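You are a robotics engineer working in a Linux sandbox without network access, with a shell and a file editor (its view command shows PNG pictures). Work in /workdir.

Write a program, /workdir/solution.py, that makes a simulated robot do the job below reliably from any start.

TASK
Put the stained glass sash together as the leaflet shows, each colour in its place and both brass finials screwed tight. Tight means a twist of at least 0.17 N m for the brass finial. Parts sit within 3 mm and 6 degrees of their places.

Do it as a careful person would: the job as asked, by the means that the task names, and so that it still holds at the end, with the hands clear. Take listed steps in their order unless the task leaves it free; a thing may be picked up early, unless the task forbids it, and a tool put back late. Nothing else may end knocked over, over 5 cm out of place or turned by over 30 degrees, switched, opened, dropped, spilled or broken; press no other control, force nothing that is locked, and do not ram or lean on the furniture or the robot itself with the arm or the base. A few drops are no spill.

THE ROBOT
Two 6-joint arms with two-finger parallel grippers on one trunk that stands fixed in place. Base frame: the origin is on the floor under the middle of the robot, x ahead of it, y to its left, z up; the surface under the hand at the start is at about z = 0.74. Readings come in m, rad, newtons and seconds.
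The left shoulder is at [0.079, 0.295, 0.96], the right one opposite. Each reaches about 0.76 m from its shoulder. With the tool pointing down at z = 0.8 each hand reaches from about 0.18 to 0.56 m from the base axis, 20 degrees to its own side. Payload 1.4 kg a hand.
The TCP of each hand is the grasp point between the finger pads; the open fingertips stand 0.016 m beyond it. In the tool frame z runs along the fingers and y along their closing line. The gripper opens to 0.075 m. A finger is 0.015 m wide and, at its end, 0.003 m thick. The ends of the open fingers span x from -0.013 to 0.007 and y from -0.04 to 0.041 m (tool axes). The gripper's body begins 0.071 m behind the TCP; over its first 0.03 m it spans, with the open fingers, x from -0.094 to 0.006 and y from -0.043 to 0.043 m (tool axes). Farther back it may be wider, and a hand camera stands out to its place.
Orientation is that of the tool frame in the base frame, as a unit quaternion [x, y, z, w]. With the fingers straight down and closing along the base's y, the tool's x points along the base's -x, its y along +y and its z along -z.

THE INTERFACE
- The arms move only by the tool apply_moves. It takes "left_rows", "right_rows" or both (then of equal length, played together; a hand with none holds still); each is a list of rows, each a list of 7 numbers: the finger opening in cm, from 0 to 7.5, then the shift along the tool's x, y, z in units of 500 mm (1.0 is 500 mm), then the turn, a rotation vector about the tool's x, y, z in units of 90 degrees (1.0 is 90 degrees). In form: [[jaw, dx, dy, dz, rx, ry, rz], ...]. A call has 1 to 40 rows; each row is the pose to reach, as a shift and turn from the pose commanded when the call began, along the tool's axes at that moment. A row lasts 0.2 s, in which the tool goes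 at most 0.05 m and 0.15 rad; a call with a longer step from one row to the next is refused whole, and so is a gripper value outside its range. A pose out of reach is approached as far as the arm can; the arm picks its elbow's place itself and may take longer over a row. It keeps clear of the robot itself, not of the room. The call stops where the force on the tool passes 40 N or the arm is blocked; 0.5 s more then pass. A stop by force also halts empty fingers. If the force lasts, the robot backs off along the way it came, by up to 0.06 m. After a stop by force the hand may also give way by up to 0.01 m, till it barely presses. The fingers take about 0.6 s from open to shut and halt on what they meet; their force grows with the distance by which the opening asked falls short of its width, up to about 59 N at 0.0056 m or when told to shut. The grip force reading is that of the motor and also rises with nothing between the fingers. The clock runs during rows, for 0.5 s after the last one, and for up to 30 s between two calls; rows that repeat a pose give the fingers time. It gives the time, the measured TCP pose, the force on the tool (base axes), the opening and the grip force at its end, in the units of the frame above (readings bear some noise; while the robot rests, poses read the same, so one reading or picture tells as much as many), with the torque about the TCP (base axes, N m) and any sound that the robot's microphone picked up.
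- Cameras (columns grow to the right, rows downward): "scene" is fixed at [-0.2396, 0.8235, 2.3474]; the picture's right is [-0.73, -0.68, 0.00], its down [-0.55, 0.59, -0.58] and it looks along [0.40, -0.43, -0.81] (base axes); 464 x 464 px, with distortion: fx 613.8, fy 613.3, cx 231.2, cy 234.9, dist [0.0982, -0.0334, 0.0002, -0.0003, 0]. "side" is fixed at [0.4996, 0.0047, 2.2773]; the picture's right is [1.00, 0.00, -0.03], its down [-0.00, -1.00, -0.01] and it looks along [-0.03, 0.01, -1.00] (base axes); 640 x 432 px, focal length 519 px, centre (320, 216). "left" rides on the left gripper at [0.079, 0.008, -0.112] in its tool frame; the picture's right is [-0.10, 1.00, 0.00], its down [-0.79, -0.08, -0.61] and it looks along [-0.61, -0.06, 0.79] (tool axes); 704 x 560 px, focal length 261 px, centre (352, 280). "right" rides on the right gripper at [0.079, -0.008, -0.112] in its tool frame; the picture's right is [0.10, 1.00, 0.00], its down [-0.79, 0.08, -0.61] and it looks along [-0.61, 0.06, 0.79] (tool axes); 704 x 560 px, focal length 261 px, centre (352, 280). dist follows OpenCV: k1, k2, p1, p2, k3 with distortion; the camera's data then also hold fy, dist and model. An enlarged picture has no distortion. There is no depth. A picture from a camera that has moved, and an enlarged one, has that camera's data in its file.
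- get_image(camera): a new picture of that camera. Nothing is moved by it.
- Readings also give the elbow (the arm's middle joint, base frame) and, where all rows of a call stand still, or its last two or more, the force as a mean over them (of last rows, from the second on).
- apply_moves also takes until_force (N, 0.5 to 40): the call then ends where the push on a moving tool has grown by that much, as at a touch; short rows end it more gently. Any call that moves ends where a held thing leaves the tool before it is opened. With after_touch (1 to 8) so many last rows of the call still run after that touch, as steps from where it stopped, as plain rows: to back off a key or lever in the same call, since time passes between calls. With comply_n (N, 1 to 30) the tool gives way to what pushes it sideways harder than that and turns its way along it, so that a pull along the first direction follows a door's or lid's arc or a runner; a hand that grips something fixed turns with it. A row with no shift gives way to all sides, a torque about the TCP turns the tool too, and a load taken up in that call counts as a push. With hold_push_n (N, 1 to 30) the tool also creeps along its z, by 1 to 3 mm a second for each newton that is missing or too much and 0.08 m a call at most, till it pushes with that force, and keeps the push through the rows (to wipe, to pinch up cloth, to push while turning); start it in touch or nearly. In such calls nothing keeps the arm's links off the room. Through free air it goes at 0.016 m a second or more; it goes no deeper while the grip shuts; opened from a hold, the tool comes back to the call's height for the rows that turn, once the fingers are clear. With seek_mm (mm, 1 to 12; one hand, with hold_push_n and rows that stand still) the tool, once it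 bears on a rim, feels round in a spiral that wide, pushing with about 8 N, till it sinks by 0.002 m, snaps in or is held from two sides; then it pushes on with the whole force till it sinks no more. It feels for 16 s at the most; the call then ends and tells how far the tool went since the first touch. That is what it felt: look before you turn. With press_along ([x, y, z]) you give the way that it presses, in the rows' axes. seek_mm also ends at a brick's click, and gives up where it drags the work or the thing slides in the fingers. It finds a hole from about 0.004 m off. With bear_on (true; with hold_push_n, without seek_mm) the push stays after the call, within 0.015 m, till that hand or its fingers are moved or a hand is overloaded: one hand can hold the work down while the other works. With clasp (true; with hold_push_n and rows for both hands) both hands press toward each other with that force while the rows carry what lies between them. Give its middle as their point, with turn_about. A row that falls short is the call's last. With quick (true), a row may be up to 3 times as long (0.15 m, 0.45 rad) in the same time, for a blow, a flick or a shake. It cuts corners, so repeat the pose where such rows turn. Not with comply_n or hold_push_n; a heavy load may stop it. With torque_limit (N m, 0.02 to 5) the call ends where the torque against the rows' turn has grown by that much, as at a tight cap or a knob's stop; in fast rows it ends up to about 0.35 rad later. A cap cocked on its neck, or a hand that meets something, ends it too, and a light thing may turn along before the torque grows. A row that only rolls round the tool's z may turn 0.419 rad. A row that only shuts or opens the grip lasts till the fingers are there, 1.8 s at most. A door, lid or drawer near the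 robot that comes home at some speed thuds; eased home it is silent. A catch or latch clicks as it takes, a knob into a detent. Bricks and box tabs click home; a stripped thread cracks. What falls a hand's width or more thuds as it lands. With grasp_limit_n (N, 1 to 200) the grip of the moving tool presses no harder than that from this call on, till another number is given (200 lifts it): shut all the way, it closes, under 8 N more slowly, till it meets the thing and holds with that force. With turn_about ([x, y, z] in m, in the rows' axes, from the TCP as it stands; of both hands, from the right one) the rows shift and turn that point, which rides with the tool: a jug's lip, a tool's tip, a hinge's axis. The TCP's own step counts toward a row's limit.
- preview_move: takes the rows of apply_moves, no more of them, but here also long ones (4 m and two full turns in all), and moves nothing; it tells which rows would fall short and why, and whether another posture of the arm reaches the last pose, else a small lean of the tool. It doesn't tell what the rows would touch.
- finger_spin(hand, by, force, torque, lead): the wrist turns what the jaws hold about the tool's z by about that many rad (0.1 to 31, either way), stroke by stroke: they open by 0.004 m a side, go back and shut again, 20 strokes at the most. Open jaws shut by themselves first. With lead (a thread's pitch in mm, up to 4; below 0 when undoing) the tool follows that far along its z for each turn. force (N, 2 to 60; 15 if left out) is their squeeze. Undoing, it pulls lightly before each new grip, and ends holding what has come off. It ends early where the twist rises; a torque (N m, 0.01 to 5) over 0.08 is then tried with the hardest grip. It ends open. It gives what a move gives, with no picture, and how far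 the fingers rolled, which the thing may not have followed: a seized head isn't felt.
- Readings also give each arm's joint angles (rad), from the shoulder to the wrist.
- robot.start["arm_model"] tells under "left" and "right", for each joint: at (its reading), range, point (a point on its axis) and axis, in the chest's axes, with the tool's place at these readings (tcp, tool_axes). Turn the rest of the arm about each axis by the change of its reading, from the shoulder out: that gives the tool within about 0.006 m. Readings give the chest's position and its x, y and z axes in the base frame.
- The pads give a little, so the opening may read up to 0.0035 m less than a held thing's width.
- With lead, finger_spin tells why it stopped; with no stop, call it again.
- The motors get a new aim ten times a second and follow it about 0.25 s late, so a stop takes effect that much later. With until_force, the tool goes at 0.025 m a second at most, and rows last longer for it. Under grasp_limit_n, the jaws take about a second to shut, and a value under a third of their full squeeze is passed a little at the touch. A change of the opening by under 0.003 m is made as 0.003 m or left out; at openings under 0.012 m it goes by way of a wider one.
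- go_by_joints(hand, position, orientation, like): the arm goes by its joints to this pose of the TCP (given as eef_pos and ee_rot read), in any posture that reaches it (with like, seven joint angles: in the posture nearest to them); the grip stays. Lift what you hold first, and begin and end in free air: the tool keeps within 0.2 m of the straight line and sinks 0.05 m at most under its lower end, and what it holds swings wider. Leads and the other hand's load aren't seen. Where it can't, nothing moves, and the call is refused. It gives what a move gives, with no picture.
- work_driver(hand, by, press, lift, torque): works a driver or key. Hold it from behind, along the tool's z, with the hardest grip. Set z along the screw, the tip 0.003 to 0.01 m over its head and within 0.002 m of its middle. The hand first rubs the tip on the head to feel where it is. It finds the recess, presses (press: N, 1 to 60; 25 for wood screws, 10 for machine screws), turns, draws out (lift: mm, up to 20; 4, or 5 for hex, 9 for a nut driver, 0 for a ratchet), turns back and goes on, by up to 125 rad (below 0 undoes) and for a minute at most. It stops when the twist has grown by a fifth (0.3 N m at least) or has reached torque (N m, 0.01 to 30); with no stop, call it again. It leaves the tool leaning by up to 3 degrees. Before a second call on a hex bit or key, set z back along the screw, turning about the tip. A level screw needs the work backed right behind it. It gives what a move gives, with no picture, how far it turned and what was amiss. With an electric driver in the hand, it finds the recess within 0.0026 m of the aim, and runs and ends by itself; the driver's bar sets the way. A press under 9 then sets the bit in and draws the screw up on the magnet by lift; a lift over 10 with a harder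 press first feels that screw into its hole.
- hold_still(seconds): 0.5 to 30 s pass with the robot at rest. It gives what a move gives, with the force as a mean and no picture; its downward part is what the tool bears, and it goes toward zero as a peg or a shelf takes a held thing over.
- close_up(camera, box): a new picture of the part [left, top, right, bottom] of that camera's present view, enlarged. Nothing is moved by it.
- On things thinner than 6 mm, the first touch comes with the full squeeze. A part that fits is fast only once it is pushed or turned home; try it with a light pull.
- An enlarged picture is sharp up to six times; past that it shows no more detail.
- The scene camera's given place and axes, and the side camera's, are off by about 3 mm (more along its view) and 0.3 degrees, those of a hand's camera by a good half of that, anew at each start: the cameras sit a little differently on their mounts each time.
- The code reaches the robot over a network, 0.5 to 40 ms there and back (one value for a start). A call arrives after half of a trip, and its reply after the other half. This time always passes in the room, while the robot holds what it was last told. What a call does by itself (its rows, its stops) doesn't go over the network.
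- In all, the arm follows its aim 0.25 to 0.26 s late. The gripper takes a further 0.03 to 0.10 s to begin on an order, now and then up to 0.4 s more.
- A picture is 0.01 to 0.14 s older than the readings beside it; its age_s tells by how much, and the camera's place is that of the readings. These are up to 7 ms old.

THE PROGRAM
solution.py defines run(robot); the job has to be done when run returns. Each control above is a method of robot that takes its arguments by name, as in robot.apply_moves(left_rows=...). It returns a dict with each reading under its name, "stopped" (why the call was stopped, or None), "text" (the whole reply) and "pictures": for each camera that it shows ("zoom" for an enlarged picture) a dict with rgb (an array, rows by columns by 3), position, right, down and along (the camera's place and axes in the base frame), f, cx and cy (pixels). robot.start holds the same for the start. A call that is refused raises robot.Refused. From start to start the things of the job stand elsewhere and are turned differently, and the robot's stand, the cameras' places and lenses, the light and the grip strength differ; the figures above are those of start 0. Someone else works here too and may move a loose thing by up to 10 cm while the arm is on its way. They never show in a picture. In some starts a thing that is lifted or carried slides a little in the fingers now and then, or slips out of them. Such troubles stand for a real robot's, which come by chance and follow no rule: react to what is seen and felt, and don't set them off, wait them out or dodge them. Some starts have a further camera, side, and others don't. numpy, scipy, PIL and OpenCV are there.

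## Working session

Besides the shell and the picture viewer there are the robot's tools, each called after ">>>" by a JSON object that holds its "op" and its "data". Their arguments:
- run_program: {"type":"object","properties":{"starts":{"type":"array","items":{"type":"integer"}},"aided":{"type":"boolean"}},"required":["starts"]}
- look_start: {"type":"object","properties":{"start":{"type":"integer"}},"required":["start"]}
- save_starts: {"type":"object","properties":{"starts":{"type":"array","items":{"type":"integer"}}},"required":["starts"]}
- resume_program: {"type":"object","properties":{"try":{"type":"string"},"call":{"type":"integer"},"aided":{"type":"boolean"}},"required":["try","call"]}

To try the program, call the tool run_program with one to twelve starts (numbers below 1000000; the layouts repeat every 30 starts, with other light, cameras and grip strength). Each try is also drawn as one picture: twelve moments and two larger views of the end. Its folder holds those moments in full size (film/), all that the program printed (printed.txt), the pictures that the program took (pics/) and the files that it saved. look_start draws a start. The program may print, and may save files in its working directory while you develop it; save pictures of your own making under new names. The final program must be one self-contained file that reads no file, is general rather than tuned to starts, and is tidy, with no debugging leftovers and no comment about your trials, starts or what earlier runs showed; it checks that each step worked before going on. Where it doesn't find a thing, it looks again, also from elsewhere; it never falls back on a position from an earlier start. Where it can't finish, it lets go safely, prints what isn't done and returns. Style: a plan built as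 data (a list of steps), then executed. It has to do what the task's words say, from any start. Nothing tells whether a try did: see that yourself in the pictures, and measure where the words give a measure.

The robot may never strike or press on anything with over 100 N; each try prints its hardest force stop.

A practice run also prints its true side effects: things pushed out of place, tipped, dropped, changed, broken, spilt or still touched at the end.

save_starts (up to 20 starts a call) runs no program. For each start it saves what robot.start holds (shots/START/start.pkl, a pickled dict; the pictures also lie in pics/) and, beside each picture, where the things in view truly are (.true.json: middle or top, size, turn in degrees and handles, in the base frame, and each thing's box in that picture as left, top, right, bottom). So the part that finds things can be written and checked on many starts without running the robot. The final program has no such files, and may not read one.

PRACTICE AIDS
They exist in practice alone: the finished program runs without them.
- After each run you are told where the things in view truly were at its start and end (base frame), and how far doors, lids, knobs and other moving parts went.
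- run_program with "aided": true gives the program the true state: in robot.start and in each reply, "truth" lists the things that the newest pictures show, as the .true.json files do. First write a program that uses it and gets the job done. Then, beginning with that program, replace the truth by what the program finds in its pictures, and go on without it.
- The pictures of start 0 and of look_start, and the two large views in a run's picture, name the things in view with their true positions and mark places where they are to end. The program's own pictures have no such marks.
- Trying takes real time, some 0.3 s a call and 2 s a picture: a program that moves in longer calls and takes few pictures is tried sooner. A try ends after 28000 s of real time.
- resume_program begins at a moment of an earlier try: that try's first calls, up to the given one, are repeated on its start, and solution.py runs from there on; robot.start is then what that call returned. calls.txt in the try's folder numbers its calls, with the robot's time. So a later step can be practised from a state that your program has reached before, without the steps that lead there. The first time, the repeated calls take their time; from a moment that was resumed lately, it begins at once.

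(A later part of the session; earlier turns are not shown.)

```bash
cd /workdir && cat src/a_geometry.py src/b_shapes.py src/c_model.py
```

```text
"""Assembles the stained glass sash.

The program keeps a model of the table top, with the pose of every part, of both hands and of the cameras in one
Kalman filter. Pictures correct the model by fitting the parts' edges; all moves are planned in the model.
"""
import contextlib
import itertools
from collections import namedtuple

import cv2
import numpy as np
from scipy.linalg import block_diag
from scipy.spatial import ConvexHull
from scipy.spatial.distance import cdist
from scipy.spatial.transform import Rotation

# ---------------------------------------------------------------------------------------------------------------------
# Geometry. Lengths are in metres, angles in radians; a pose is a 4 x 4 matrix, a twist a shift and a rotation vector.

MM, DEG = 0.001, np.pi / 180
X, Y, Z = np.eye(3)
TABLE_Z = 0.74


class Trouble(Exception):
    """A step did not work out."""


def unit(v):
    return v / np.maximum(np.linalg.norm(v, axis=-1, keepdims=True), 1e-12)


def skew(v):
    return np.array([[0, -v[2], v[1]], [v[2], 0, -v[0]], [-v[1], v[0], 0]])


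def shift(v):
    """The pose (or poses) that only shifts by v."""
    v = np.asarray(v, float)
    T = np.zeros(v.shape[:-1] + (4, 4)) + np.eye(4)
    T[..., :3, 3] = v
    return T


def turn(axis, angle):
    """The pose (or poses) that only turns about a unit axis."""
    angle = np.asarray(angle, float)[..., None, None]
    K = np.zeros((4, 4))
    K[:3, :3] = skew(axis)
    return np.eye(4) + np.sin(angle) * K + (1 - np.cos(angle)) * (K @ K)


def pose(position, rotation):
    T = shift(position)
    T[:3, :3] = rotation.as_matrix()
    return T


def inverse(T):
    out = np.zeros_like(T)
    out[..., :3, :3] = np.swapaxes(T[..., :3, :3], -1, -2)
    out[..., :3, 3] = -np.einsum("...ji,...j->...i", T[..., :3, :3], T[..., :3, 3])
    out[..., 3, 3] = 1
    return out


def apply(T, points):
    """Points (n x 3) carried by a pose, or by each of many poses."""
    return np.asarray(points, float) @ np.swapaxes(T[..., :3, :3], -1, -2) + T[..., None, :3, 3]


def as_pose(twist):
    return pose(twist[:3], Rotation.from_rotvec(twist[3:]))


def as_twist(T):
    return np.r_[T[:3, 3], Rotation.from_matrix(T[:3, :3]).as_rotvec()]


def adjoint(T):
    """Carries a twist from the axes of T to the outer axes."""
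    R = T[:3, :3]
    return np.block([[R, skew(T[:3, 3]) @ R], [np.zeros((3, 3)), R]])


def between(A, B, count):
    """Poses on the straight way from A (left out) to B."""
    step = as_twist(inverse(A) @ B)
    return np.array([A @ as_pose(step * (k + 1) / count) for k in range(count)])


def grid(*axes):
    return np.array(list(itertools.product(*axes)), float)


# ---------------------------------------------------------------------------------------------------------------------
# Kinematics of the arms, for one set of joint angles or for many at once.

SIDE = {"left": 1.0, "right": -1.0}
JOINT_LOW = np.array([-2.583, -1.536, 0.035, -1.536, 0.035, -2.059])
JOINT_HIGH = np.array([3.019, 2.059, 3.054, 1.536, 3.107, 2.059])
JOINT_ZERO = np.array([0, 0, 0, 0, np.pi / 2, 0])
LINKS = np.array([[0.02, 0, 0], [0, 0, 0.264], [-0.06, 0, 0.245], [0, 0, 0.074], [0, 0, 0], [0.044, 0, 0.1663]])
ARM_MASSES = [(1, LINKS[1] / 2, 1.2), (2, LINKS[2] / 2, 1.0), (3, LINKS[3] / 2, 0.85), (5, [0, 0, 0.066], 0.6)]


def arm_base(hand):
    return np.array([0.06, 0.3 * SIDE[hand], 0.96])


def joint_axes(hand):
    return np.array([-SIDE[hand] * Z, Y, Y, Y, -SIDE[hand] * X, -SIDE[hand] * Z])


def chain(hand, q):
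    """The poses of the six links, each at its joint, and last that of the tool."""
    T, poses = shift(arm_base(hand)), []
    for j, axis in enumerate(joint_axes(hand)):
        poses.append(T @ turn(axis, q[..., j] - JOINT_ZERO[j]))
        T = poses[-1] @ shift(LINKS[j])
    return np.stack(poses + [T], axis=-3)


def joint_twists(hand, links):
    """The twist that a turn of each joint gives the tool (6 x 6, in base axes about the base's origin)."""
    axes = np.einsum("jab,jb->ja", links[:6, :3, :3], joint_axes(hand))
    return np.vstack([np.cross(links[:6, :3, 3], axes).T, axes.T])


def joints_for(hand, T):
    """The joint angles, elbow up, that put the tool at T; NaN where T is too far away."""
    side, R = SIDE[hand], T[..., :3, :3]
    wrist = T[..., :3, 3] - R @ LINKS[5] - arm_base(hand)
    heading = np.arctan2(wrist[..., 1], wrist[..., 0])
    R = turn(Z, -heading)[..., :3, :3] @ R
    pitch = np.arctan2(R[..., 0, 2], R[..., 2, 2]) % (2 * np.pi)
    lean = np.arcsin(np.clip(R[..., 1, 2], -1, 1))
    roll = np.arctan2(R[..., 1, 0], R[..., 1, 1])
    out = np.hypot(wrist[..., 0], wrist[..., 1]) - LINKS[0, 0] - LINKS[3, 2] * np.sin(pitch)
    up = wrist[..., 2] - LINKS[3, 2] * np.cos(pitch)
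    upper, fore = np.linalg.norm(LINKS[1:3], axis=1)
    cos = (out ** 2 + up ** 2 - upper ** 2 - fore ** 2) / (2 * upper * fore)
    bend = np.arccos(np.where(np.abs(cos) <= 1, cos, np.nan))
    shoulder = np.arctan2(out, up) - np.arctan2(fore * np.sin(bend), upper + fore * cos)
    elbow = bend + np.arctan2(-LINKS[2, 0], LINKS[2, 2])
    return np.stack([-side * heading, shoulder, elbow, pitch - shoulder - elbow, np.pi / 2 + side * lean, -side * roll], -1)


def gravity_load(hand, links, masses):
    """The torque at each joint from masses, each given as link, centre and kg."""
    axes = np.einsum("...jab,jb->...ja", links[..., :6, :3, :3], joint_axes(hand))
    load = np.zeros(axes.shape[:-1])
    for k, centre, mass in masses:
        lever = apply(links[..., k, :, :], [centre]) - links[..., :6, :3, 3]
        load += (np.arange(6) <= k) * np.sum(axes * np.cross(lever, -9.81 * mass * Z), axis=-1)
    return load


# ---------------------------------------------------------------------------------------------------------------------
# The shapes of the parts. Their sizes are given in mm; each stands on its own origin, with its length along x.

TABLE, WOOD, BRASS, RED, GREEN, BLUE, YELLOW, PAPER, STEEL, HOLE, UNKNOWN = range(11)
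COLOURS = np.array([[85, 115, 138], [155, 100, 58], [170, 130, 40], [170, 30, 30], [20, 125, 60], [30, 60, 160],
                    [205, 145, 15], [205, 195, 182], [140, 140, 140], [35, 22, 12], [0, 0, 0]], float)
GLASS = {"red": RED, "green": GREEN, "blue": BLUE, "yellow": YELLOW}
RAIL_TOP, STILE_TOP, STUD_TOP, STUD_X, MORTISE_X, BAY_X, RACK_PITCH = 26, 163, 195, 136, 43.7, 87.4, 60


class Solids:
    """A union of convex solids, each given by its corners."""

    def __init__(self, clouds):
        self.hulls = [ConvexHull(cloud) for cloud in clouds]
        planes = [np.unique(np.round(hull.equations, 7) + 0.0, axis=0) for hull in self.hulls]
        self.planes, self.firsts = np.vstack(planes), np.cumsum([0] + [len(p) for p in planes[:-1]])

    def distance(self, points):
        """How far each point lies outside, at least; below zero it lies inside."""
        heights = points @ self.planes[:, :3].T + self.planes[:, 3]
        return np.maximum.reduceat(heights, self.firsts, axis=1).min(axis=1)

    def hits(self, origin, rays):
        """Where each ray first enters, as a multiple of the ray; infinite where it misses."""
        slope = rays @ self.planes[:, :3].T
        t = -(self.planes[:, :3] @ origin + self.planes[:, 3]) / np.where(np.abs(slope) < 1e-12, 1e-12, slope)
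        enter = np.maximum.reduceat(np.where(slope <= -1e-12, t, -np.inf), self.firsts, axis=1)
        leave = np.minimum.reduceat(np.where(slope > -1e-12, t, np.inf), self.firsts, axis=1)
        return np.where((enter < leave) & (leave > 0), enter, np.inf).min(axis=1)

    def edges(self):
        """Each edge as its two ends, the normals of its two faces and the number of its solid."""
        for k, hull in enumerate(self.hulls):
            for face, (corners, beside) in enumerate(zip(hull.simplices, hull.neighbors)):
                for opposite, other in enumerate(beside):
                    n1, n2 = hull.equations[[face, other], :3]
                    if other > face and n1 @ n2 < 0.99999:
                        yield (*hull.points[np.delete(corners, opposite)], n1, n2, k)


def along(a, b, spacing):
    count = max(1, int(np.linalg.norm(b - a) / spacing))
    return a + (np.arange(count)[:, None] + 0.5) / count * (b - a)


class Shape(Solids):
    """A part: its solids, a rough hull to keep clear of, and points along the edges that can show in a picture."""

    def __init__(self, material, solids, steel=(), holes=(), doubt=0.08, spacing=1.5):
        clouds = [np.asarray(cloud) * MM for cloud in (*solids, *steel)]
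        super().__init__(clouds)
        self.material, self.doubt, self.spacing = material, doubt * MM, spacing * MM
        self.rough = Solids([cloud if len(cloud) <= 8 else bounding_box(cloud) for cloud in clouds])
        self.box = bounding_box(np.vstack(clouds))
        self.centre, self.radius = self.box.mean(axis=0), np.linalg.norm(np.ptp(self.box, axis=0)) / 2
        inner = np.random.default_rng(0).uniform(self.box[0], self.box[-1], (4000, 3))
        self.inner = inner[self.distance(inner) < 0][:int(30 + 400 * self.radius)]
        self.skin = np.vstack([[a, *along(a, b, 8 * MM), b] for a, b, *_ in self.rough.edges()])
        self.skin = self.skin[np.unique(np.round(self.skin / (3 * MM)), axis=0, return_index=True)[1]]
        edges = [(a, b, n1, n2, material if k < len(solids) else STEEL) for a, b, n1, n2, k in self.edges()]
        for rim in holes:
            edges += [(a, b, Z, np.cross(Z, unit(b - a)), HOLE) for a, b in zip(rim * MM, np.roll(rim, -1, axis=0) * MM)]
        rows = np.array([[*point, *unit(b - a), *n1, *n2, kind, number] for number, (a, b, n1, n2, kind) in enumerate(edges)
                         for point in along(a, b, self.spacing)])
        rows = rows[(rows[:, 12] == HOLE) | self.is_crease(rows[:, :3], rows[:, 3:6], rows[:, 6:9])]
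        self.points, self.tangents, self.normals1, self.normals2 = (rows[:, i:i + 3] for i in (0, 3, 6, 9))
        self.materials, self.edge_numbers = rows[:, 12:].astype(int).T
        self.rounded = np.sum(self.normals1 * self.normals2, axis=1) > 0.85

    def is_crease(self, points, tangents, normals):
        """Tells the true edges from those that lie inside the part, or flat in one of its faces."""
        across = np.cross(tangents, normals)
        inside = sum(self.distance(points + 0.2 * MM * (np.cos(a) * normals + np.sin(a) * across)) < 0
                     for a in (np.arange(32) + 0.5) * np.pi / 16)
        return (inside != 16) & (inside < 29)


def bounding_box(points):
    return grid(*zip(points.min(axis=0), points.max(axis=0)))


def span(width, middle=0.0):
    return middle - width / 2, middle + width / 2


def lathe(profile, x=0.0, sides=16):
    return np.array([[x + r * np.cos(a), r * np.sin(a), z] for r, z in profile for a in np.arange(sides) * 2 * np.pi / sides])


def prism(xs, section):
    return np.array([[x, y, z] for x in xs for y, z in section])


def slab(length, width, height, radius):
    """A board with rounded edges."""
    ball = lathe([(radius * np.cos(a), radius * np.sin(a)) for a in np.arange(-90, 91, 30) * DEG], sides=8)
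    return np.vstack([ball + c for c in grid(span(length - 2 * radius), span(width - 2 * radius), (radius, height - radius))])


def cheeks(xs, foot, top):
    """The two walls of a groove for the glass, with its wider mouth at the top."""
    return [prism(xs, [(s * 2.5, foot), (s * 12, foot), (s * 12, top), (s * 4.5, top), (s * 2.5, top - 3.3)]) for s in (-1, 1)]


def make_shapes():
    frame = [slab(326, 70, 8, 3.5), grid(span(306), span(40), (8, RAIL_TOP))]
    upright = [grid(span(10), span(16), (0, 17)), grid(span(10), span(24), (17, 154)),
               lathe([(4.3, 154), (4.3, 159), (1.6, 164)])]
    cross_bar = [grid(span(65.7), span(6.7), (3.3, 10.7)), grid(span(76), span(4), span(7.2, 7))]
    rack = [slab(90, 170, 6, 2.9)]
    for s in (-1, 1):
        frame += [grid((s * 126.1, s * 148), span(24), (RAIL_TOP, STILE_TOP)), *cheeks((s * 121.1, s * 126.1), RAIL_TOP, STILE_TOP)]
        upright += cheeks((s * 5, s * 10), 17, 154)
        cross_bar.append(prism(span(65.7), [(s * y, z) for y, z in ((10, 0), (10, 14), (4.7, 14), (3.35, 10.7), (3.35, 3.3), (4.7, 0))]))
        rack += [grid(span(89.6), span(7.1, k * RACK_PITCH + s * 6.35), (6, 19.5)) for k in (-1, 0, 1)]
    studs = [lathe([(3, STILE_TOP), (3, STUD_TOP - 1), (2, STUD_TOP)], s * STUD_X, 12) for s in (-1, 1)]
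    mortises = [grid(span(10.4, s * MORTISE_X), span(16.5), [RAIL_TOP])[[0, 2, 3, 1]] for s in (-1, 1)]
    sockets = [grid(span(11), span(17, s * 35), [22.7])[[0, 2, 3, 1]] for s in (-1, 1)]
    bores = [lathe([(r, 20)], s * x) for s in (-1, 1) for r, x in ((3.5, STUD_X), (4.5, MORTISE_X))]
    finial = [lathe([(12.5, 0), (12.5, 14.4)], sides=24), lathe([(12.4, 14.4), (9.7, 20.8), (3.75, 25.6)], sides=24),
              lathe([(3.75, 25.6), (1, 32)], sides=12)]
    leaflet = [prism(span(420), [(0, 0), (3, 0), (148, 274), (151, 274)]), grid(span(420), (0, 200), (0, 2))]
    return {"frame": Shape(WOOD, frame, studs, mortises), "upright": Shape(WOOD, upright), "cross bar": Shape(WOOD, cross_bar),
            "head rail": Shape(WOOD, [grid(span(306), span(30), (0, 20))], holes=bores),
            "finial": Shape(BRASS, finial, doubt=0.2), "rack": Shape(WOOD, rack, spacing=3),
            "block": Shape(WOOD, [slab(60, 130, 6, 2.9), grid(span(60), span(130), (6, 22.7))], holes=sockets, doubt=0.2, spacing=3),
            "leaflet": Shape(PAPER, leaflet, spacing=20),
            **{name + " pane": Shape(glass, [grid(span(76), span(4), (0, 64))]) for name, glass in GLASS.items()}}


SHAPES = make_shapes()

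# The robot as balls (x, y, z, radius). A finger is a wedge: straight on the camera's side, slanted on the other.
FINGER_Z = [-58, -51, -46, -37, -21, 0, 16]
FINGER_BACK, FINGER_THICKNESS, FINGER_FRONT = [-97, -97, -80, -60, -40, -19, -5], [38, 36, 32, 26, 18, 10, 3], 8


def finger_balls():
    balls = []
    for z in (14.5, 11, 7, 2, -4, -12, -21, -31, -42):
        radius, back = np.interp(z, FINGER_Z, FINGER_THICKNESS) / 2, np.interp(z, FINGER_Z, FINGER_BACK)
        xs = np.linspace(back + 1.3 * radius, FINGER_FRONT - radius, int((FINGER_FRONT - back) / radius / 1.3))
        balls += [[x, radius, z, radius] for x in xs]
    for z in np.arange(10, -52, -5):
        balls += [[np.interp(z, FINGER_Z, FINGER_BACK) + 2, 1.5, z, 1.5], [FINGER_FRONT - 1.5, 1.5, z, 1.5]]
    return np.array(balls + [[x, y, -58, 9] for x in np.linspace(-92, 0, 7) for y in (9, 29)]) * MM


FINGER_BALLS = finger_balls()
HAND_BALLS = np.vstack([grid(np.linspace(-88, -3, 5), (-31, -10, 10, 31), [-75], [16]), grid([-44], [0], (-110, -140), [36]),
                        [[-80, 0, -100, 20]]]) * MM
CAMERA_BALLS = np.vstack([grid(np.arange(-5, 70, 14), [0], [-122], [9]), [[88, 0, -122, 23]]]) * MM
ARM_BALLS = {1: grid([0], [0], np.linspace(53, 264, 5), [50]) * MM,
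             2: np.vstack([[-30, 0, 0, 45], grid([-60], [0], np.linspace(30, 245, 7), [38])]) * MM,
             3: np.array([[0, 0, 37, 40], [0, 0, 74, 40], [-45, 0, 40, 30], [-70, 0, 72, 45], [-76, 0, 98, 27]]) * MM}
SHUT_HAND = np.vstack([FINGER_BALLS, FINGER_BALLS * [1, -1, 1, 1], HAND_BALLS, CAMERA_BALLS])
SPREAD = np.outer(np.sign(SHUT_HAND[:, 1]) * (np.arange(len(SHUT_HAND)) < 2 * len(FINGER_BALLS)), [0, 0.5, 0, 0])
COARSE = np.flatnonzero((SHUT_HAND[:, 3] > 8 * MM) | (SHUT_HAND[:, 2] > 0.012))


def hand_balls(opening):
    """The balls of a hand in the tool's axes, for one opening or for many."""
    return SHUT_HAND + np.multiply.outer(opening, SPREAD)


def arm_balls(links):
    """The centres and radii of the balls that make up an arm without its hand."""
    centres = [apply(links[..., k, :, :], balls[:, :3]) for k, balls in ARM_BALLS.items()]
    return np.concatenate(centres, axis=-2), np.concatenate([balls[:, 3] for balls in ARM_BALLS.values()])


# ---------------------------------------------------------------------------------------------------------------------
# The model: bodies whose poses hang on each other, and the filter that holds the corrections to these poses.

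class Filter:
    def __init__(self):
        self.mean, self.covariance = np.zeros(0), np.zeros((0, 0))

    def extend(self, sigma):
        """Adds unknowns with these standard deviations and gives their places."""
        size, more = len(self.mean), len(sigma)
        self.mean, self.covariance = np.pad(self.mean, (0, more)), np.pad(self.covariance, (0, more))
        self.fade(slice(size, size + more), 0, np.diag(np.square(sigma)))
        return slice(size, size + more)

    def fade(self, places, keep, noise):
        """Keeps that share of some unknowns, and adds noise to them."""
        self.mean[places] *= keep
        self.covariance[places] *= keep
        self.covariance[:, places] *= keep
        self.covariance[places, places] += noise


def doubt(shifts, turns):
    """The standard deviations of a twist, from mm and degrees."""
    return np.r_[np.broadcast_to(shifts, 3) * MM, np.broadcast_to(turns, 3) * DEG]


class Body:
    """A part or a camera. Its pose is held relative to what carries it: the table (None), another body or a hand."""

    def __init__(self, filter_, kind, carrier, local, sigma):
        self.filter, self.kind, self.carrier, self.local, self.places = filter_, kind, carrier, local, filter_.extend(sigma)

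    def __str__(self):
        return self.kind

    @property
    def shape(self):
        return SHAPES[self.kind]

    def relative(self):
        return self.local @ as_pose(self.filter.mean[self.places])

    def pose(self):
        return self.carrier.pose() @ self.relative() if self.carrier else self.relative()

    def centre(self):
        return apply(self.pose(), [self.shape.centre])[0]

    def jacobian(self):
        """The twist of the body for a change of each unknown."""
        J = self.carrier.jacobian() if self.carrier else np.zeros((6, len(self.filter.mean)))
        J[:, self.places] += adjoint(self.carrier.pose() @ self.local if self.carrier else self.local)
        return J

    def put(self, carrier, local, sigma):
        """Starts afresh from a new pose."""
        self.carrier, self.local = carrier, local
        self.filter.fade(self.places, 0, np.diag(np.square(sigma)))

    def loosen(self, sigma, pivot=None):
        """Allows that the body has moved, by a twist about its centre or about a pose given in its axes."""
        spread = adjoint(as_pose(self.filter.mean[self.places]) @ (shift(self.shape.centre) if pivot is None else pivot)) * sigma
        self.filter.fade(self.places, 1, spread @ spread.T)

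    def rides_on(self, other):
        return self is other or isinstance(self.carrier, Body) and self.carrier.rides_on(other)


def table_doubt(T, slide, yaw):
    """The doubt, in its own axes, of a body that rests on the table."""
    vertical = np.abs(T[2, :3]) > 0.7
    return doubt(np.where(vertical, 0.02, slide), np.where(vertical, yaw, 0.01))


# ---------------------------------------------------------------------------------------------------------------------
# Seeing: the edges of the bodies are looked for near where the model has them, from coarse to fine.

SEEN_WELL, SEEN_AT_ALL, FINEST = 0.24, 0.15, 0.8


class View:
    def __init__(self, picture, camera):
        self.camera, self.f, self.rgb = camera, picture["f"], np.ascontiguousarray(picture["rgb"])
        self.middle, self.size = np.array([picture["cx"], picture["cy"]]) - 0.5, np.array(self.rgb.shape[1::-1])

    def project(self, points):
        """Pixels and depths of points of the room."""
        local = apply(inverse(self.camera.pose()), points)
        return local[..., :2] / np.maximum(local[..., 2:], 1e-3) * self.f + self.middle, local[..., 2]

    def shows(self, pixels, depths):
        return (depths > 0.03) & np.all((pixels > 4) & (pixels < self.size - 5), axis=-1)

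    def rays(self, pixels):
        return np.column_stack([(pixels - self.middle) / self.f, np.ones(len(pixels))]) @ self.camera.pose()[:3, :3].T


class Camera(Body):
    def __init__(self, filter_, name, arm, picture, sigma):
        T = pose(picture["position"], Rotation.from_matrix(np.column_stack([picture[k] for k in ("right", "down", "along")])))
        super().__init__(filter_, name, arm, inverse(chain(name, arm.q)[6]) @ T if arm else T, sigma)
        self.whole, self.table_colour = View(picture, self), None


def ball_hits(origin, rays, balls):
    """Where each ray first meets one of the balls, as a multiple of the ray."""
    centres, length = balls[:, :3] - origin, np.linalg.norm(rays, axis=1, keepdims=True)
    ahead = rays @ centres.T / length
    inside = balls[:, 3] ** 2 - np.sum(centres ** 2, axis=1) + ahead ** 2
    return np.where((inside > 0) & (ahead > 0), ahead - np.sqrt(np.abs(inside)), np.inf).min(axis=1) / length[:, 0]


class Outline:
    """The edges of one body that one view should show, and the changes of colour found across them."""

    def __init__(self, view, body, scene, plain):
        self.view, self.body = view, body
        shape, T, C = body.shape, body.pose(), view.camera.pose()
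        points = apply(T, shape.points)
        pixels, depths = view.project(points)
        sight = shape.points - apply(inverse(T), [C[:3, 3]])
        front1, front2 = (np.sum(normals * sight, axis=1) < 0 for normals in (shape.normals1, shape.normals2))
        chosen = np.flatnonzero(view.shows(pixels, depths) & np.where(shape.rounded, front1 != front2, front1 | front2))
        if len(chosen):
            pitch = shape.spacing * view.f / np.median(depths[chosen])
            chosen = chosen[::max(1, int(4 / pitch), len(chosen) // 900)]
        rays = points[chosen] - C[:3, 3]
        chosen = chosen[scene.cast(view.camera, rays)[0] > 1 - 0.7 * MM / np.linalg.norm(rays, axis=1)]
        tangents = view.project(points[chosen] + 0.1 * MM * shape.tangents[chosen] @ T[:3, :3].T)[0] - pixels[chosen]
        usable = np.linalg.norm(tangents, axis=1) * depths[chosen] / view.f > 0.03 * MM
        normals = unit(tangents) @ [[0, 1], [-1, 0]]
        before, after = (scene.cast(view.camera, view.rays(pixels[chosen] + s * normals))[1] for s in (-2, 2))
        change = COLOURS[after] - COLOURS[before]
        change -= change.mean(axis=1, keepdims=True)
        signed = (np.linalg.norm(change, axis=1) > 35) & (before != UNKNOWN) & (after != UNKNOWN) & (shape.materials[chosen] < STEEL)
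        hole = shape.materials[chosen] == HOLE
        inward = view.project(points[chosen] + 0.1 * MM * shape.normals2[chosen] @ T[:3, :3].T)[0] - pixels[chosen]
        change[hole] = np.sign(np.sum(inward * normals, axis=1))[hole, None] * (COLOURS[HOLE] - COLOURS[WOOD])
        signed |= hole
        usable &= signed | plain
        chosen, self.normals, self.change, self.signed = (a[usable] for a in (chosen, normals, unit(change), signed))
        self.pixels, self.scale = pixels[chosen], view.f / depths[chosen]
        self.edges = np.unique(shape.edge_numbers[chosen], return_inverse=True)[1]
        slope = -np.sum(self.normals * (self.pixels - view.middle), axis=1) / view.f
        push = np.column_stack([self.normals, slope]) * self.scale[:, None] @ C[:3, :3].T @ T[:3, :3]
        self.rows = np.hstack([push, np.cross(shape.points[chosen], push)])
        self.jacobian = adjoint(inverse(T)) @ (body.jacobian() - view.camera.jacobian())

    def spread(self):
        """By how many pixels the edges may lie off."""
        covariance = self.jacobian @ self.body.filter.covariance @ self.jacobian.T
        return np.sqrt(np.percentile(np.sum(self.rows @ covariance * self.rows, axis=1), 80))

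    def probe(self, sigma):
        """Finds the three strongest changes of colour across each edge point."""
        steps = np.arange(-int(2 * sigma) - 4, int(2 * sigma) + 5)
        profile = 0.0
        for aside in (-2, 0, 2):
            at = (self.pixels + aside * self.normals @ [[0, 1], [-1, 0]])[:, None] + steps[:, None] * self.normals[:, None]
            profile += cv2.remap(self.view.rgb, at.astype(np.float32), None, cv2.INTER_LINEAR, None, cv2.BORDER_REPLICATE) / 3
        slope = profile[:, 2:] - profile[:, :-2]
        score = np.where(self.signed[:, None], np.einsum("nsc,nc->ns", slope, self.change), np.linalg.norm(slope, axis=2) / 2)
        a, b, c = score[:, :-2], score[:, 1:-1], score[:, 2:]
        offsets = steps[2:-2] + np.clip((a - c) / np.minimum(a - 2 * b + c, -1e-6) / 2, -0.5, 0.5)
        strengths = np.where((b > a) & (b >= c) & (b > 3), b * b / (b * b + 144), 0)
        best = np.argsort(-strengths, axis=1)[:, :3]
        self.offsets, self.strengths = np.take_along_axis(offsets, best, 1), np.take_along_axis(strengths, best, 1)
        self.sigma = sigma

    def evidence(self, twist):
        """What the edges near a twist of the body say of it, as information matrix and vector; each edge may be biased."""
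        likely = self.strengths * np.exp(-((self.offsets - (self.rows @ twist)[:, None]) / self.sigma) ** 2 / 2)
        total = likely.sum(axis=1)
        offsets, self.weights = np.sum(likely * self.offsets, axis=1) / (total + 1e-9), total / (total + 0.3)
        weights = self.weights / self.sigma ** 2 / 2
        table = np.column_stack([self.rows, offsets])
        sums = np.stack([np.bincount(self.edges, weights * column) for column in table.T], axis=1)
        bias = (self.body.shape.doubt * self.scale.mean()) ** 2 + (0.3 * self.sigma) ** 2
        joint = table.T * weights @ table - sums.T / (np.bincount(self.edges, weights) + 1 / bias) @ sums
        return joint[:6, :6], joint[:6, 6]

    def coverage(self):
        """How well the edges that were found, and all of them, fix each direction; those between colours count the most."""
        ways = unit(self.rows[:, :3])
        weighted = ways.T * np.where(self.signed, 1, 0.2)
        return np.array([weighted * self.weights @ ways, weighted @ ways])


def support(coverage):
    """The share of the edges that were found, in the direction for which it is least."""
    found, expected = coverage
    floor = (0.01 * np.trace(expected) + 2) * np.eye(3)
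    return np.linalg.eigvals(np.linalg.solve(expected + floor, found + floor * np.trace(found) / np.trace(expected))).real.min()


def certainty(supports, body):
    """From 1 on, a body counts as seen. Brass mirrors the wood and the fingers near it, and so shows fewer edges there."""
    return supports.get(body, 0) / (SEEN_AT_ALL if body.kind == "finial" and body.carrier else SEEN_WELL)


def fit(scene, views, bodies, within=np.inf):
    """Corrects the model by the edges of these bodies in these views; tells for each body in sight how well it fits."""
    state, prior = scene.filter, scene.filter.mean.copy()
    sigmas = {}
    for view, body in itertools.product(views, [body for body in bodies if body.kind != "leaflet"]):
        outline = Outline(view, body, scene, True)
        if len(outline.rows) >= 12:
            sigmas[view, body] = np.clip(min(1.3 * outline.spread(), within * outline.scale.mean()), 2 * FINEST, 30)
    supports = {}
    while sigmas:
        outlines = [Outline(view, body, scene, sigma < 4) for (view, body), sigma in sigmas.items()]
        outlines = [outline for outline in outlines if len(outline.rows) >= 8]
        for outline in outlines:
            outline.probe(sigmas[outline.view, outline.body])
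        last = max(sigmas.values()) <= FINEST
        twists = [np.zeros(6)] * len(outlines)
        start = state.mean.copy()
        for round_ in range(6):
            found = [outline.evidence(twist) for outline, twist in zip(outlines, twists)]
            if last and round_ == 4:
                supports = {body: support(sum(outline.coverage() for outline in outlines if outline.body is body))
                            for body in {outline.body for outline in outlines}}
                found = [pair for pair, outline in zip(found, outlines) if supports[outline.body] > SEEN_AT_ALL]
                outlines = [outline for outline in outlines if supports[outline.body] > SEEN_AT_ALL]
            if not outlines:
                state.mean, gain = prior.copy(), None
                break
            H = np.vstack([outline.jacobian for outline in outlines])
            A, b = block_diag(*[matrix for matrix, _ in found]), np.concatenate([vector for _, vector in found])
            HP = H @ state.covariance
            gain = np.linalg.solve(np.eye(len(b)) + HP @ H.T @ A, HP).T
            state.mean = prior + gain @ (b - A @ H @ (prior - start))
            twists = (H @ (state.mean - start)).reshape(-1, 6)
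        if last:
            if gain is not None:
                covariance = state.covariance - gain @ A @ HP
                state.covariance = (covariance + covariance.T) / 2
            break
        sigmas = {pair: max(FINEST, 0.5 * sigma) for pair, sigma in sigmas.items()}
    return supports
```

```bash
cd /workdir && cat src/d_arm.py src/e_scene.py
```

```text
# ---------------------------------------------------------------------------------------------------------------------
# An arm. Its true pose differs from the readings by joint offsets, sag and play, all of which the filter learns, and its
# joints trail their aim by their friction, which each move allows for.

FRICTION = np.array([3.5, 11, 8, 6.5, 7.5, 7]) / 1000
SMALLEST_STEP = np.array([0.4, 4, 3, 3, 4, 4]) / 1000
PLAY = np.array([2.4, 0, 0, 0, 1.3, 1]) / 1000
SAG = np.array([0, 1.5, 2, 10, 10, 10]) / 1000
ARM_DOUBT = np.r_[[0.03] * 6, SAG * 0.6, PLAY * 0.5, [8 * MM, 3 * MM, 3 * MM], doubt(3, 0.5)]
DRIFT_DOUBT = doubt(1.2, 0.3)
JOINT_MARGIN = np.array([0.05, 0.05, 0.32, 0.03, 0.3, 0.05])
STIFFNESS = np.array([80, 80, 80, 40, 12, 12])
OPEN = 0.075


class Stopped(Trouble):
    """A move ended before its time."""


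def strides(hand, path):
    """The length of each step of a path of joint angles, with a turn of 3 rad counting as a metre."""
    tools = chain(hand, path)[:, 6]
    steps = inverse(tools[:-1]) @ tools[1:]
    turns = np.maximum(Rotation.from_matrix(steps[:, :3, :3]).magnitude(), np.abs(np.diff(path, axis=0)).max(axis=1))
    return np.maximum(np.linalg.norm(steps[:, :3, 3], axis=1), turns / 3) + 1e-9


class Arm:
    def __init__(self, robot, filter_, hand):
        self.robot, self.filter, self.hand, self.other, self.remembered, self.burden = robot, filter_, hand, None, {}, []
        self.places, self.drift = filter_.extend(ARM_DOUBT), filter_.extend(DRIFT_DOUBT)
        self.q, self.slack = np.delete(robot.start[hand + "_joint angles"], 2), np.zeros(6)
        self.read(robot.start)
        self.aim, self.jaw, self.lags, self.astray = self.q, OPEN, np.array([-FRICTION, FRICTION]), True
        self.camera = Camera(filter_, hand, self, robot.start["pictures"][hand], doubt(1.3, 0.2))

    def __str__(self):
        return self.hand + " hand"

    def read(self, reply):
        """Takes the joint angles from a reply, refined by the tool's position, which is given more finely."""
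        q = np.delete(reply[self.hand + "_joint angles"], 2)
        links = chain(self.hand, q)
        J = (adjoint(shift(-links[6, :3, 3])) @ joint_twists(self.hand, links))[:3]
        q += J.T @ np.linalg.solve(J @ J.T + 0.02 * np.eye(3), reply[self.hand + "_eef_pos"] - links[6, :3, 3])
        keep = np.exp(-np.linalg.norm(q - self.q) / 0.4)
        self.filter.fade(self.drift, keep, (1 - keep ** 2) * np.diag(DRIFT_DOUBT ** 2))
        self.slack = np.clip(self.slack + (q - self.q) / np.maximum(PLAY, 1e-6), -1, 1)
        self.q, self.width, self.reply = q, reply[self.hand + "_grip_width"], reply

    def call(self, control, **arguments):
        """Calls a control of the robot and reads both arms, as the idle one creeps, too."""
        try:
            reply = getattr(self.robot, control)(**arguments)
        except self.robot.Refused as refusal:
            raise Trouble(f"a move of the {self} was refused: {refusal}") from refusal
        self.read(reply)
        self.other.read(reply)
        return reply

    def errors(self, q):
        """What has to be added to read joint angles, and the errors of the base's and of the tool's pose."""
        offset, sag, play, base, tool = np.split(self.filter.mean[self.places], [6, 12, 18, 21])
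        joints = offset + (SAG + sag) * gravity_load(self.hand, chain(self.hand, q), ARM_MASSES + self.burden) - (PLAY + play) * self.slack
        return joints, shift(base), as_pose(tool + self.filter.mean[self.drift])

    def links(self, q):
        joints, base, tool = self.errors(q)
        links = base @ chain(self.hand, q + joints)
        links[..., 6, :, :] = links[..., 6, :, :] @ tool
        return links

    def present(self):
        """The true poses of the links as the arm stands."""
        key = self.q.tobytes() + self.filter.mean[self.places.start:self.drift.stop].tobytes()
        if key not in self.remembered:
            self.remembered = {key: self.links(self.q)}
        return self.remembered[key]

    def pose(self):
        return self.present()[6]

    def jacobian(self):
        """It is taken at the read angles, so that a second look from the same place seems to tell nothing new."""
        links = chain(self.hand, self.q)
        tool, joints = adjoint(links[6]), joint_twists(self.hand, links)
        J = np.zeros((6, len(self.filter.mean)))
        load = gravity_load(self.hand, links, ARM_MASSES + self.burden)
        J[:, self.places] = np.hstack([joints, joints * load, -joints * self.slack, np.eye(6, 3), tool])
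        J[:, self.drift] = tool
        return J

    def mistrust(self):
        """Allows that the arm's errors are somewhat other than learnt so far."""
        self.filter.fade(self.places, 1, np.diag(np.square(0.25 * ARM_DOUBT)))
        self.filter.fade(self.drift, 1, np.diag(np.square(3 * DRIFT_DOUBT)))

    def solve(self, T, margin=1.0):
        """The read joint angles at which the tool truly is at T; NaN where the arm can't get there."""
        _, base, tool = self.errors(self.q)
        q = joints_for(self.hand, inverse(base) @ T @ inverse(tool))
        reached = ~np.isnan(q).any(axis=-1)
        q[reached] -= self.errors(q[reached])[0]
        inside = np.all((q > JOINT_LOW + margin * JOINT_MARGIN) & (q < JOINT_HIGH - margin * JOINT_MARGIN), axis=-1)
        return np.where(inside[..., None], q, np.nan)

    def balls(self, q=None, which=COARSE):
        """The balls that make up the arm as it stands, or in another posture."""
        hand, links = hand_balls(self.width)[which], self.present() if q is None else self.links(q)
        return np.vstack([np.column_stack([apply(links[6], hand[:, :3]), hand[:, 3]]), np.column_stack(arm_balls(links))])

    def send(self, aims, **options):
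        """Moves the aim through these joint angles, a row for each."""
        starts = np.vstack([self.aim, aims[:-1]])
        counts = np.ceil(strides(self.hand, np.vstack([self.aim, aims])) / (0.14 if options.get("quick") else 0.047)).astype(int)
        aims = np.vstack([np.linspace(start, aim, count + 1)[1:] for start, aim, count in zip(starts, aims, counts)])
        for part in np.array_split(aims, (len(aims) + 39) // 40):
            steps = inverse(chain(self.hand, self.aim)[6]) @ chain(self.hand, part)[:, 6]
            rows = [[100 * self.jaw, *(as_twist(step) / np.repeat([0.5, np.pi / 2], 3)).tolist()] for step in steps]
            self.call("apply_moves", **{self.hand + "_rows": rows}, **options)
            self.aim = part[-1]
            if self.reply["stopped"] or "out of reach" in self.reply["text"]:
                self.aim, self.astray = self.q, True
                raise Stopped(f"the {self} was stopped: {self.reply['stopped'] or 'out of reach'}")

    def resume(self):
        """After a stop the aim isn't known exactly; a move by the joints, in free air, sets it anew."""
        T = chain(self.hand, self.q)[6]
        aim = self.q
        with contextlib.suppress(Trouble):
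            self.call("go_by_joints", hand=self.hand, position=T[:3, 3].tolist(), like=np.insert(self.q, 2, 0).tolist(),
                      orientation=Rotation.from_matrix(T[:3, :3]).as_quat().tolist())
            self.aim, self.astray = aim, False

    def follow(self, path, pace, learn=True, **options):
        """Goes along a path of joint angles from where the arm is, by about pace a row at the most."""
        path = np.vstack([self.q, path])
        effort = np.r_[0, np.cumsum(strides(self.hand, path))]
        count = int(np.ceil(effort[-1] / pace)) + 2 * (effort[-1] > 2 * pace)
        speeds = np.minimum(1, np.minimum(np.arange(count) + 1, count - np.arange(count)) / 2.5)
        stations = np.column_stack([np.interp(np.cumsum(speeds) / speeds.sum() * effort[-1], effort, joint) for joint in path.T])
        droop = gravity_load(self.hand, chain(self.hand, stations), self.burden) / STIFFNESS
        start, lag, aims = self.q, self.aim - self.q + droop[0], stations - droop
        for aim, step in zip(aims, np.diff(stations, axis=0, prepend=[start])):
            lag = np.clip(lag + 8 * step, *self.lags)
            aim += lag
        self.send(np.clip(aims, JOINT_LOW + 0.005, JOINT_HIGH - 0.005), **options)
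        if learn:
            way = stations[-1] - stations[max(0, count - 4)] if count > 3 else stations[-1] - start
            asked = np.array([way < -SMALLEST_STEP, way > SMALLEST_STEP])
            self.lags += asked * 0.4 * np.clip(self.aim - self.q + droop[-1] - self.lags, -FRICTION, FRICTION)
            self.lags = self.lags.mean(axis=0) + np.outer([-1, 1], np.maximum(np.diff(self.lags, axis=0)[0] / 2, 0.5 * FRICTION))

    def trace(self, tools, pace, learn=True, **options):
        """Goes through poses of the tool."""
        path = self.solve(tools, margin=0.2)
        if np.isnan(path[-1]).any():
            raise Trouble(f"the {self} can't reach that far")
        self.follow(path[~np.isnan(path).any(axis=1)], pace, learn, **options)

    def glide(self, T, pace=0.012, learn=True):
        """Goes in a straight line."""
        self.trace(between(self.pose(), T, 12), pace, learn)

    def steer(self, T, point=(0, 0, 0), yaw_weight=0.04, pace=0.004, learn=True):
        """Takes a short step to T. Joints that would have too little to do stay; the others keep the point over its place."""
        here, there = apply(self.pose(), [point])[0], apply(T, [point])[0]
        weights = np.array([1, 1, 0.15, 0.04, 0.04, yaw_weight])
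        error = weights * np.r_[there - here, as_twist(T @ inverse(self.pose()))[3:]]
        J = weights[:, None] * (adjoint(shift(-here)) @ joint_twists(self.hand, self.present()))
        free = np.ones(6, bool)
        for _ in range(3):
            step = np.linalg.solve((J * free).T @ (J * free) + 1e-5 * np.eye(6), (J * free).T @ error)
            free &= (np.abs(step) > SMALLEST_STEP) & (self.q + step > JOINT_LOW + FRICTION) & (self.q + step < JOINT_HIGH - FRICTION)
        if free.any():
            self.follow([self.q + free * (step + PLAY * (np.sign(step) - self.slack))], pace, learn)

    def press(self, force, point):
        """Pushes with a force at a point of the tool, for a moment, and lets the tool go where it is pushed."""
        at = apply(self.pose(), [point])[0]
        torques = (adjoint(shift(-at)) @ joint_twists(self.hand, self.present()))[:3].T @ force
        rest = self.q - gravity_load(self.hand, self.present(), self.burden) / STIFFNESS + self.lags.mean(axis=0)
        self.send(rest + np.outer([0.5, 1, 1], torques / STIFFNESS))

    def miss(self, T, point=(0, 0, 0)):
        """The way that a point of the tool still has to go."""
        return apply(T, [point])[0] - apply(self.pose(), [point])[0]

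    def grip(self, opening, force=200):
        self.jaw = min(opening, OPEN)
        self.send(self.aim[None], grasp_limit_n=force)


# ---------------------------------------------------------------------------------------------------------------------
# The scene: what stands where, what a ray meets, and how far a hand stays from it all.

FAR, ARMS_APART = 0.03, 0.045
ROBOT_BODY = Solids([grid((-0.25, 0.187), (-0.415, 0.415), (0, 0.925)), grid((-0.2, 0.03), span(0.16), (0.9, 2)),
                     *[grid(span(0.12, 0.06), span(0.12, 0.3 * side), (0.9, 1.02)) for side in SIDE.values()]])


class NoWay(Trouble):
    """No free path was found."""


class Scene:
    def __init__(self, robot):
        self.filter, self.bodies, self.table = Filter(), [], None
        self.arms = [Arm(robot, self.filter, hand) for hand in SIDE]
        self.arms[0].other, self.arms[1].other = self.arms[::-1]

    def add(self, kind, carrier, local, sigma):
        self.bodies.append(Body(self.filter, kind, carrier, local, sigma))
        return self.bodies[-1]

    def save(self):
        return self.filter.mean.copy(), self.filter.covariance.copy(), [(body, body.carrier, body.local) for body in self.bodies]

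    def restore(self, saved):
        self.filter.mean, self.filter.covariance, self.bodies = saved[0].copy(), saved[1].copy(), [body for body, _, _ in saved[2]]
        for body, carrier, local in saved[2]:
            body.carrier, body.local = carrier, local

    def all(self, kind):
        return [body for body in self.bodies if body.kind == kind]

    def held(self, arm):
        return next((body for body in self.bodies if body.carrier is arm), None)

    def poses(self, without=()):
        """Where the bodies stand, leaving out some of them with all that they carry."""
        return {body: body.pose() for body in self.bodies if not any(body.rides_on(other) for other in without)}

    def inside_table(self, points):
        """How far within the table's rim points lie."""
        if self.table is None:
            return np.ones(points.shape[:-1])
        return -(points[..., :2] @ self.table[:, :2].T + self.table[:, 2]).max(axis=-1)

    def cast(self, camera, rays):
        """How far each ray from a camera gets, as a multiple of the ray, and the material that it meets."""
        origin = camera.pose()[:3, 3]
        nearest = (TABLE_Z - 2 * MM - origin[2]) / np.minimum(rays[:, 2], -1e-6)
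        material = np.where(self.inside_table(origin + nearest[:, None] * rays) > 0, TABLE, UNKNOWN)
        if not len(rays):
            return nearest, material
        for body, T in self.poses().items():
            ball = np.r_[apply(T, [body.shape.centre])[0], body.shape.radius]
            near = np.flatnonzero((ball_hits(origin, rays, ball[None]) < nearest) | (np.linalg.norm(ball[:3] - origin) < ball[3]))
            if len(near):
                t = body.shape.hits(apply(inverse(T), [origin])[0], rays[near] @ T[:3, :3])
                material[near[t < nearest[near]]] = body.shape.material
                nearest[near] = np.minimum(nearest[near], t)
        for arm in self.arms:
            balls = arm.balls(which=slice(None))
            balls[:, 3] += 1.5 * MM if arm.camera is camera else 3 * MM
            t = ball_hits(origin, rays, balls[np.linalg.norm(balls[:, :3] - origin, axis=1) > balls[:, 3] + 0.02])
            material[t < nearest] = UNKNOWN
            nearest = np.minimum(nearest, t)
        return nearest, material


def gaps(points, radii, standing):
    """For each set of balls (sets x balls x 3), the least gap to the standing bodies; FAR at the most."""
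    least = np.full(len(points), FAR)
    radii = np.broadcast_to(radii, points.shape[:2])
    low = np.nonzero(points[..., 2] - radii < max([apply(T, b.shape.box)[:, 2].max() for b, T in standing.items()], default=0) + FAR)
    sets, points, radii = low[0], points[low], radii[low]
    for body, T in standing.items():
        box = apply(T, body.shape.box)
        near = np.flatnonzero(np.abs(points[:, 1] - box[:, 1].mean()) < np.ptp(box[:, 1]) / 2 + radii + FAR)
        near = near[np.all(np.abs(points[near] - box.mean(axis=0)) < np.ptp(box, axis=0) / 2 + radii[near, None] + FAR, axis=1)]
        if len(near):
            np.minimum.at(least, sets[near], body.shape.rough.distance(apply(inverse(T), points[near])) - radii[near])
    return least


def hand_gaps(arm, q, opening, standing, table_allowance=0.0):
    """For each posture, the least gap between the arm and the bodies, the table or the robot's own body."""
    links = arm.links(q)
    centres, radii = arm_balls(links)
    points, radii = np.concatenate([apply(links[:, 6], hand_balls(opening)[..., :3]), centres], axis=1), np.r_[SHUT_HAND[:, 3], radii]
    own = ROBOT_BODY.distance(points[:, COARSE].reshape(-1, 3)).reshape(len(q), -1) - radii[COARSE]
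    table = points[..., 2] - radii - TABLE_Z + table_allowance
    return np.min([gaps(points, radii, standing), own.min(axis=1), table.min(axis=1)], axis=0)


def arm_gaps(arm, q, balls, load=np.zeros((0, 3))):
    """For each posture, the least gap between the arm with its load and the balls of the other arm."""
    links, hand = arm.links(q), np.vstack([hand_balls(arm.width)[COARSE], np.pad(load[::6], ((0, 0), (0, 1)), constant_values=0.01)])
    centres, radii = arm_balls(links)
    points, radii = np.concatenate([apply(links[:, 6], hand[:, :3]), centres], axis=1), np.r_[hand[:, 3], radii]
    nearest = (cdist(points.reshape(-1, 3), balls[:, :3]) - balls[:, 3]).min(axis=1)
    return (nearest.reshape(len(q), -1) - radii).min(axis=1)


def load_points(scene, body):
    """Points on a body and on all that it carries, in its own axes."""
    back = inverse(body.pose())
    return np.vstack([apply(back @ other.pose(), other.shape.skin) for other in scene.bodies if other.rides_on(body)])


def way_out(tools):
    """The direction in which a hand leaves a grasp: between straight up and straight back."""
    return unit(Z - tools[..., :3, 2])


def joint_line(a, b):
    return np.linspace(a, b, int(np.abs(b - a) @ [30, 30, 25, 18, 18, 10]) + 2)[1:]


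def connect(ends, samples, is_free):
    """Grows a tree of free routes from either end toward each sample, till both reach one; gives that route, or None."""
    def grow(tree, target):
        route = min(tree, key=lambda route: np.linalg.norm(route[-1] - target))
        line = joint_line(route[-1], target)
        free = np.r_[is_free(line), False].argmin()
        if free == len(line) or free > 3:
            tree.append(route + [line[-1 if free == len(line) else free - 2]])
            return tree[-1]
        return route

    trees = [[[end]] for end in ends]
    for sample, (first, second) in itertools.product(samples, (trees, trees[::-1])):
        route = grow(first, sample)
        rest = grow(second, route[-1])
        if np.allclose(rest[-1], route[-1]):
            return (route + rest[-2::-1])[::1 if first is trees[0] else -1]
    return None


def straightened(route, is_free):
    """A route with its corners cut, in small steps."""
    path = np.vstack([route[0], *[joint_line(a, b) for a, b in zip(route, route[1:])]])
    for share in (1, 0.8, 0.6, 0.45, 0.3, 0.2, 0.12) if len(route) > 2 else ():
        for at in np.linspace(0, 1 - share, int(2.2 / share) - 1):
            a, b = (round(part * (len(path) - 1)) for part in (at, at + share))
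            line = joint_line(path[a], path[b])
            if len(line) < b - a - 1 and is_free(line).all():
                path = np.vstack([path[:a + 1], line, path[b + 1:]])
    return path[1:]


def find_path(scene, arm, goal):
    """A path of joint angles to the goal that keeps a margin from everything, or as much of it as its ends do."""
    held, balls, random = scene.held(arm), arm.other.balls(), np.random.default_rng(0)
    standing = scene.poses([held] if held else [])
    load = apply(held.relative(), load_points(scene, held)) if held else np.zeros((0, 3))

    def room(q):
        least = np.minimum(hand_gaps(arm, q, arm.width, standing), arm_gaps(arm, q, balls, load) - ARMS_APART + 0.012)
        if held:
            points = apply(arm.links(q)[:, 6], load)
            own = ROBOT_BODY.distance(points.reshape(-1, 3)).reshape(len(q), -1).min(axis=1)
            least = np.min([least, gaps(points, 0, standing), own, points[..., 2].min(axis=1) - TABLE_Z], axis=0)
        return least

    def is_free(q):
        needed = np.min([room_there + 2.5 * margin * np.linalg.norm(q - end, axis=1) for end, room_there in zip(ends, end_rooms)], axis=0)
        return room(q) > np.minimum(margin, needed)

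    def samples(count):
        yield goal
        tools = arm.links(ends)[:, 6]
        postures = np.vstack([arm.solve(shift(length * way) @ tools) for length in (0.03, 0.06, 0.12) for way in (Z, way_out(tools))])
        for spread in np.linspace(0.15, 0.5, count):
            postures = postures[~np.isnan(postures).any(axis=1)]
            yield from postures[is_free(postures)] if len(postures) else ()
            middles = arm.q + random.uniform(-0.3, 1.3, (8, 1)).clip(0, 1) * (goal - arm.q)
            raised = arm.solve(shift(random.uniform([-0.1, -0.1, 0.03], [0.1, 0.1, 0.25], (8, 3))) @ arm.links(middles)[:, 6])
            scattered = middles + spread * (random.normal(size=(8, 6)) * [0.7, 0.7, 0.7, 0.7, 0.5, 0.7] - [0, 1, 0.3, 0, 0, 0])
            postures = np.vstack([raised[:4], np.clip(scattered, JOINT_LOW + JOINT_MARGIN, JOINT_HIGH - JOINT_MARGIN)])

    ends = np.array([arm.q, goal])
    end_rooms = room(ends) - 2 * MM
    for margin, count in ((0.02, 6), (0.012, 8), (0.006, 20)):
        route = connect(ends, samples(count), is_free)
        if route:
            return straightened(route, is_free)
    raise NoWay(f"the {arm} finds no free way")
```

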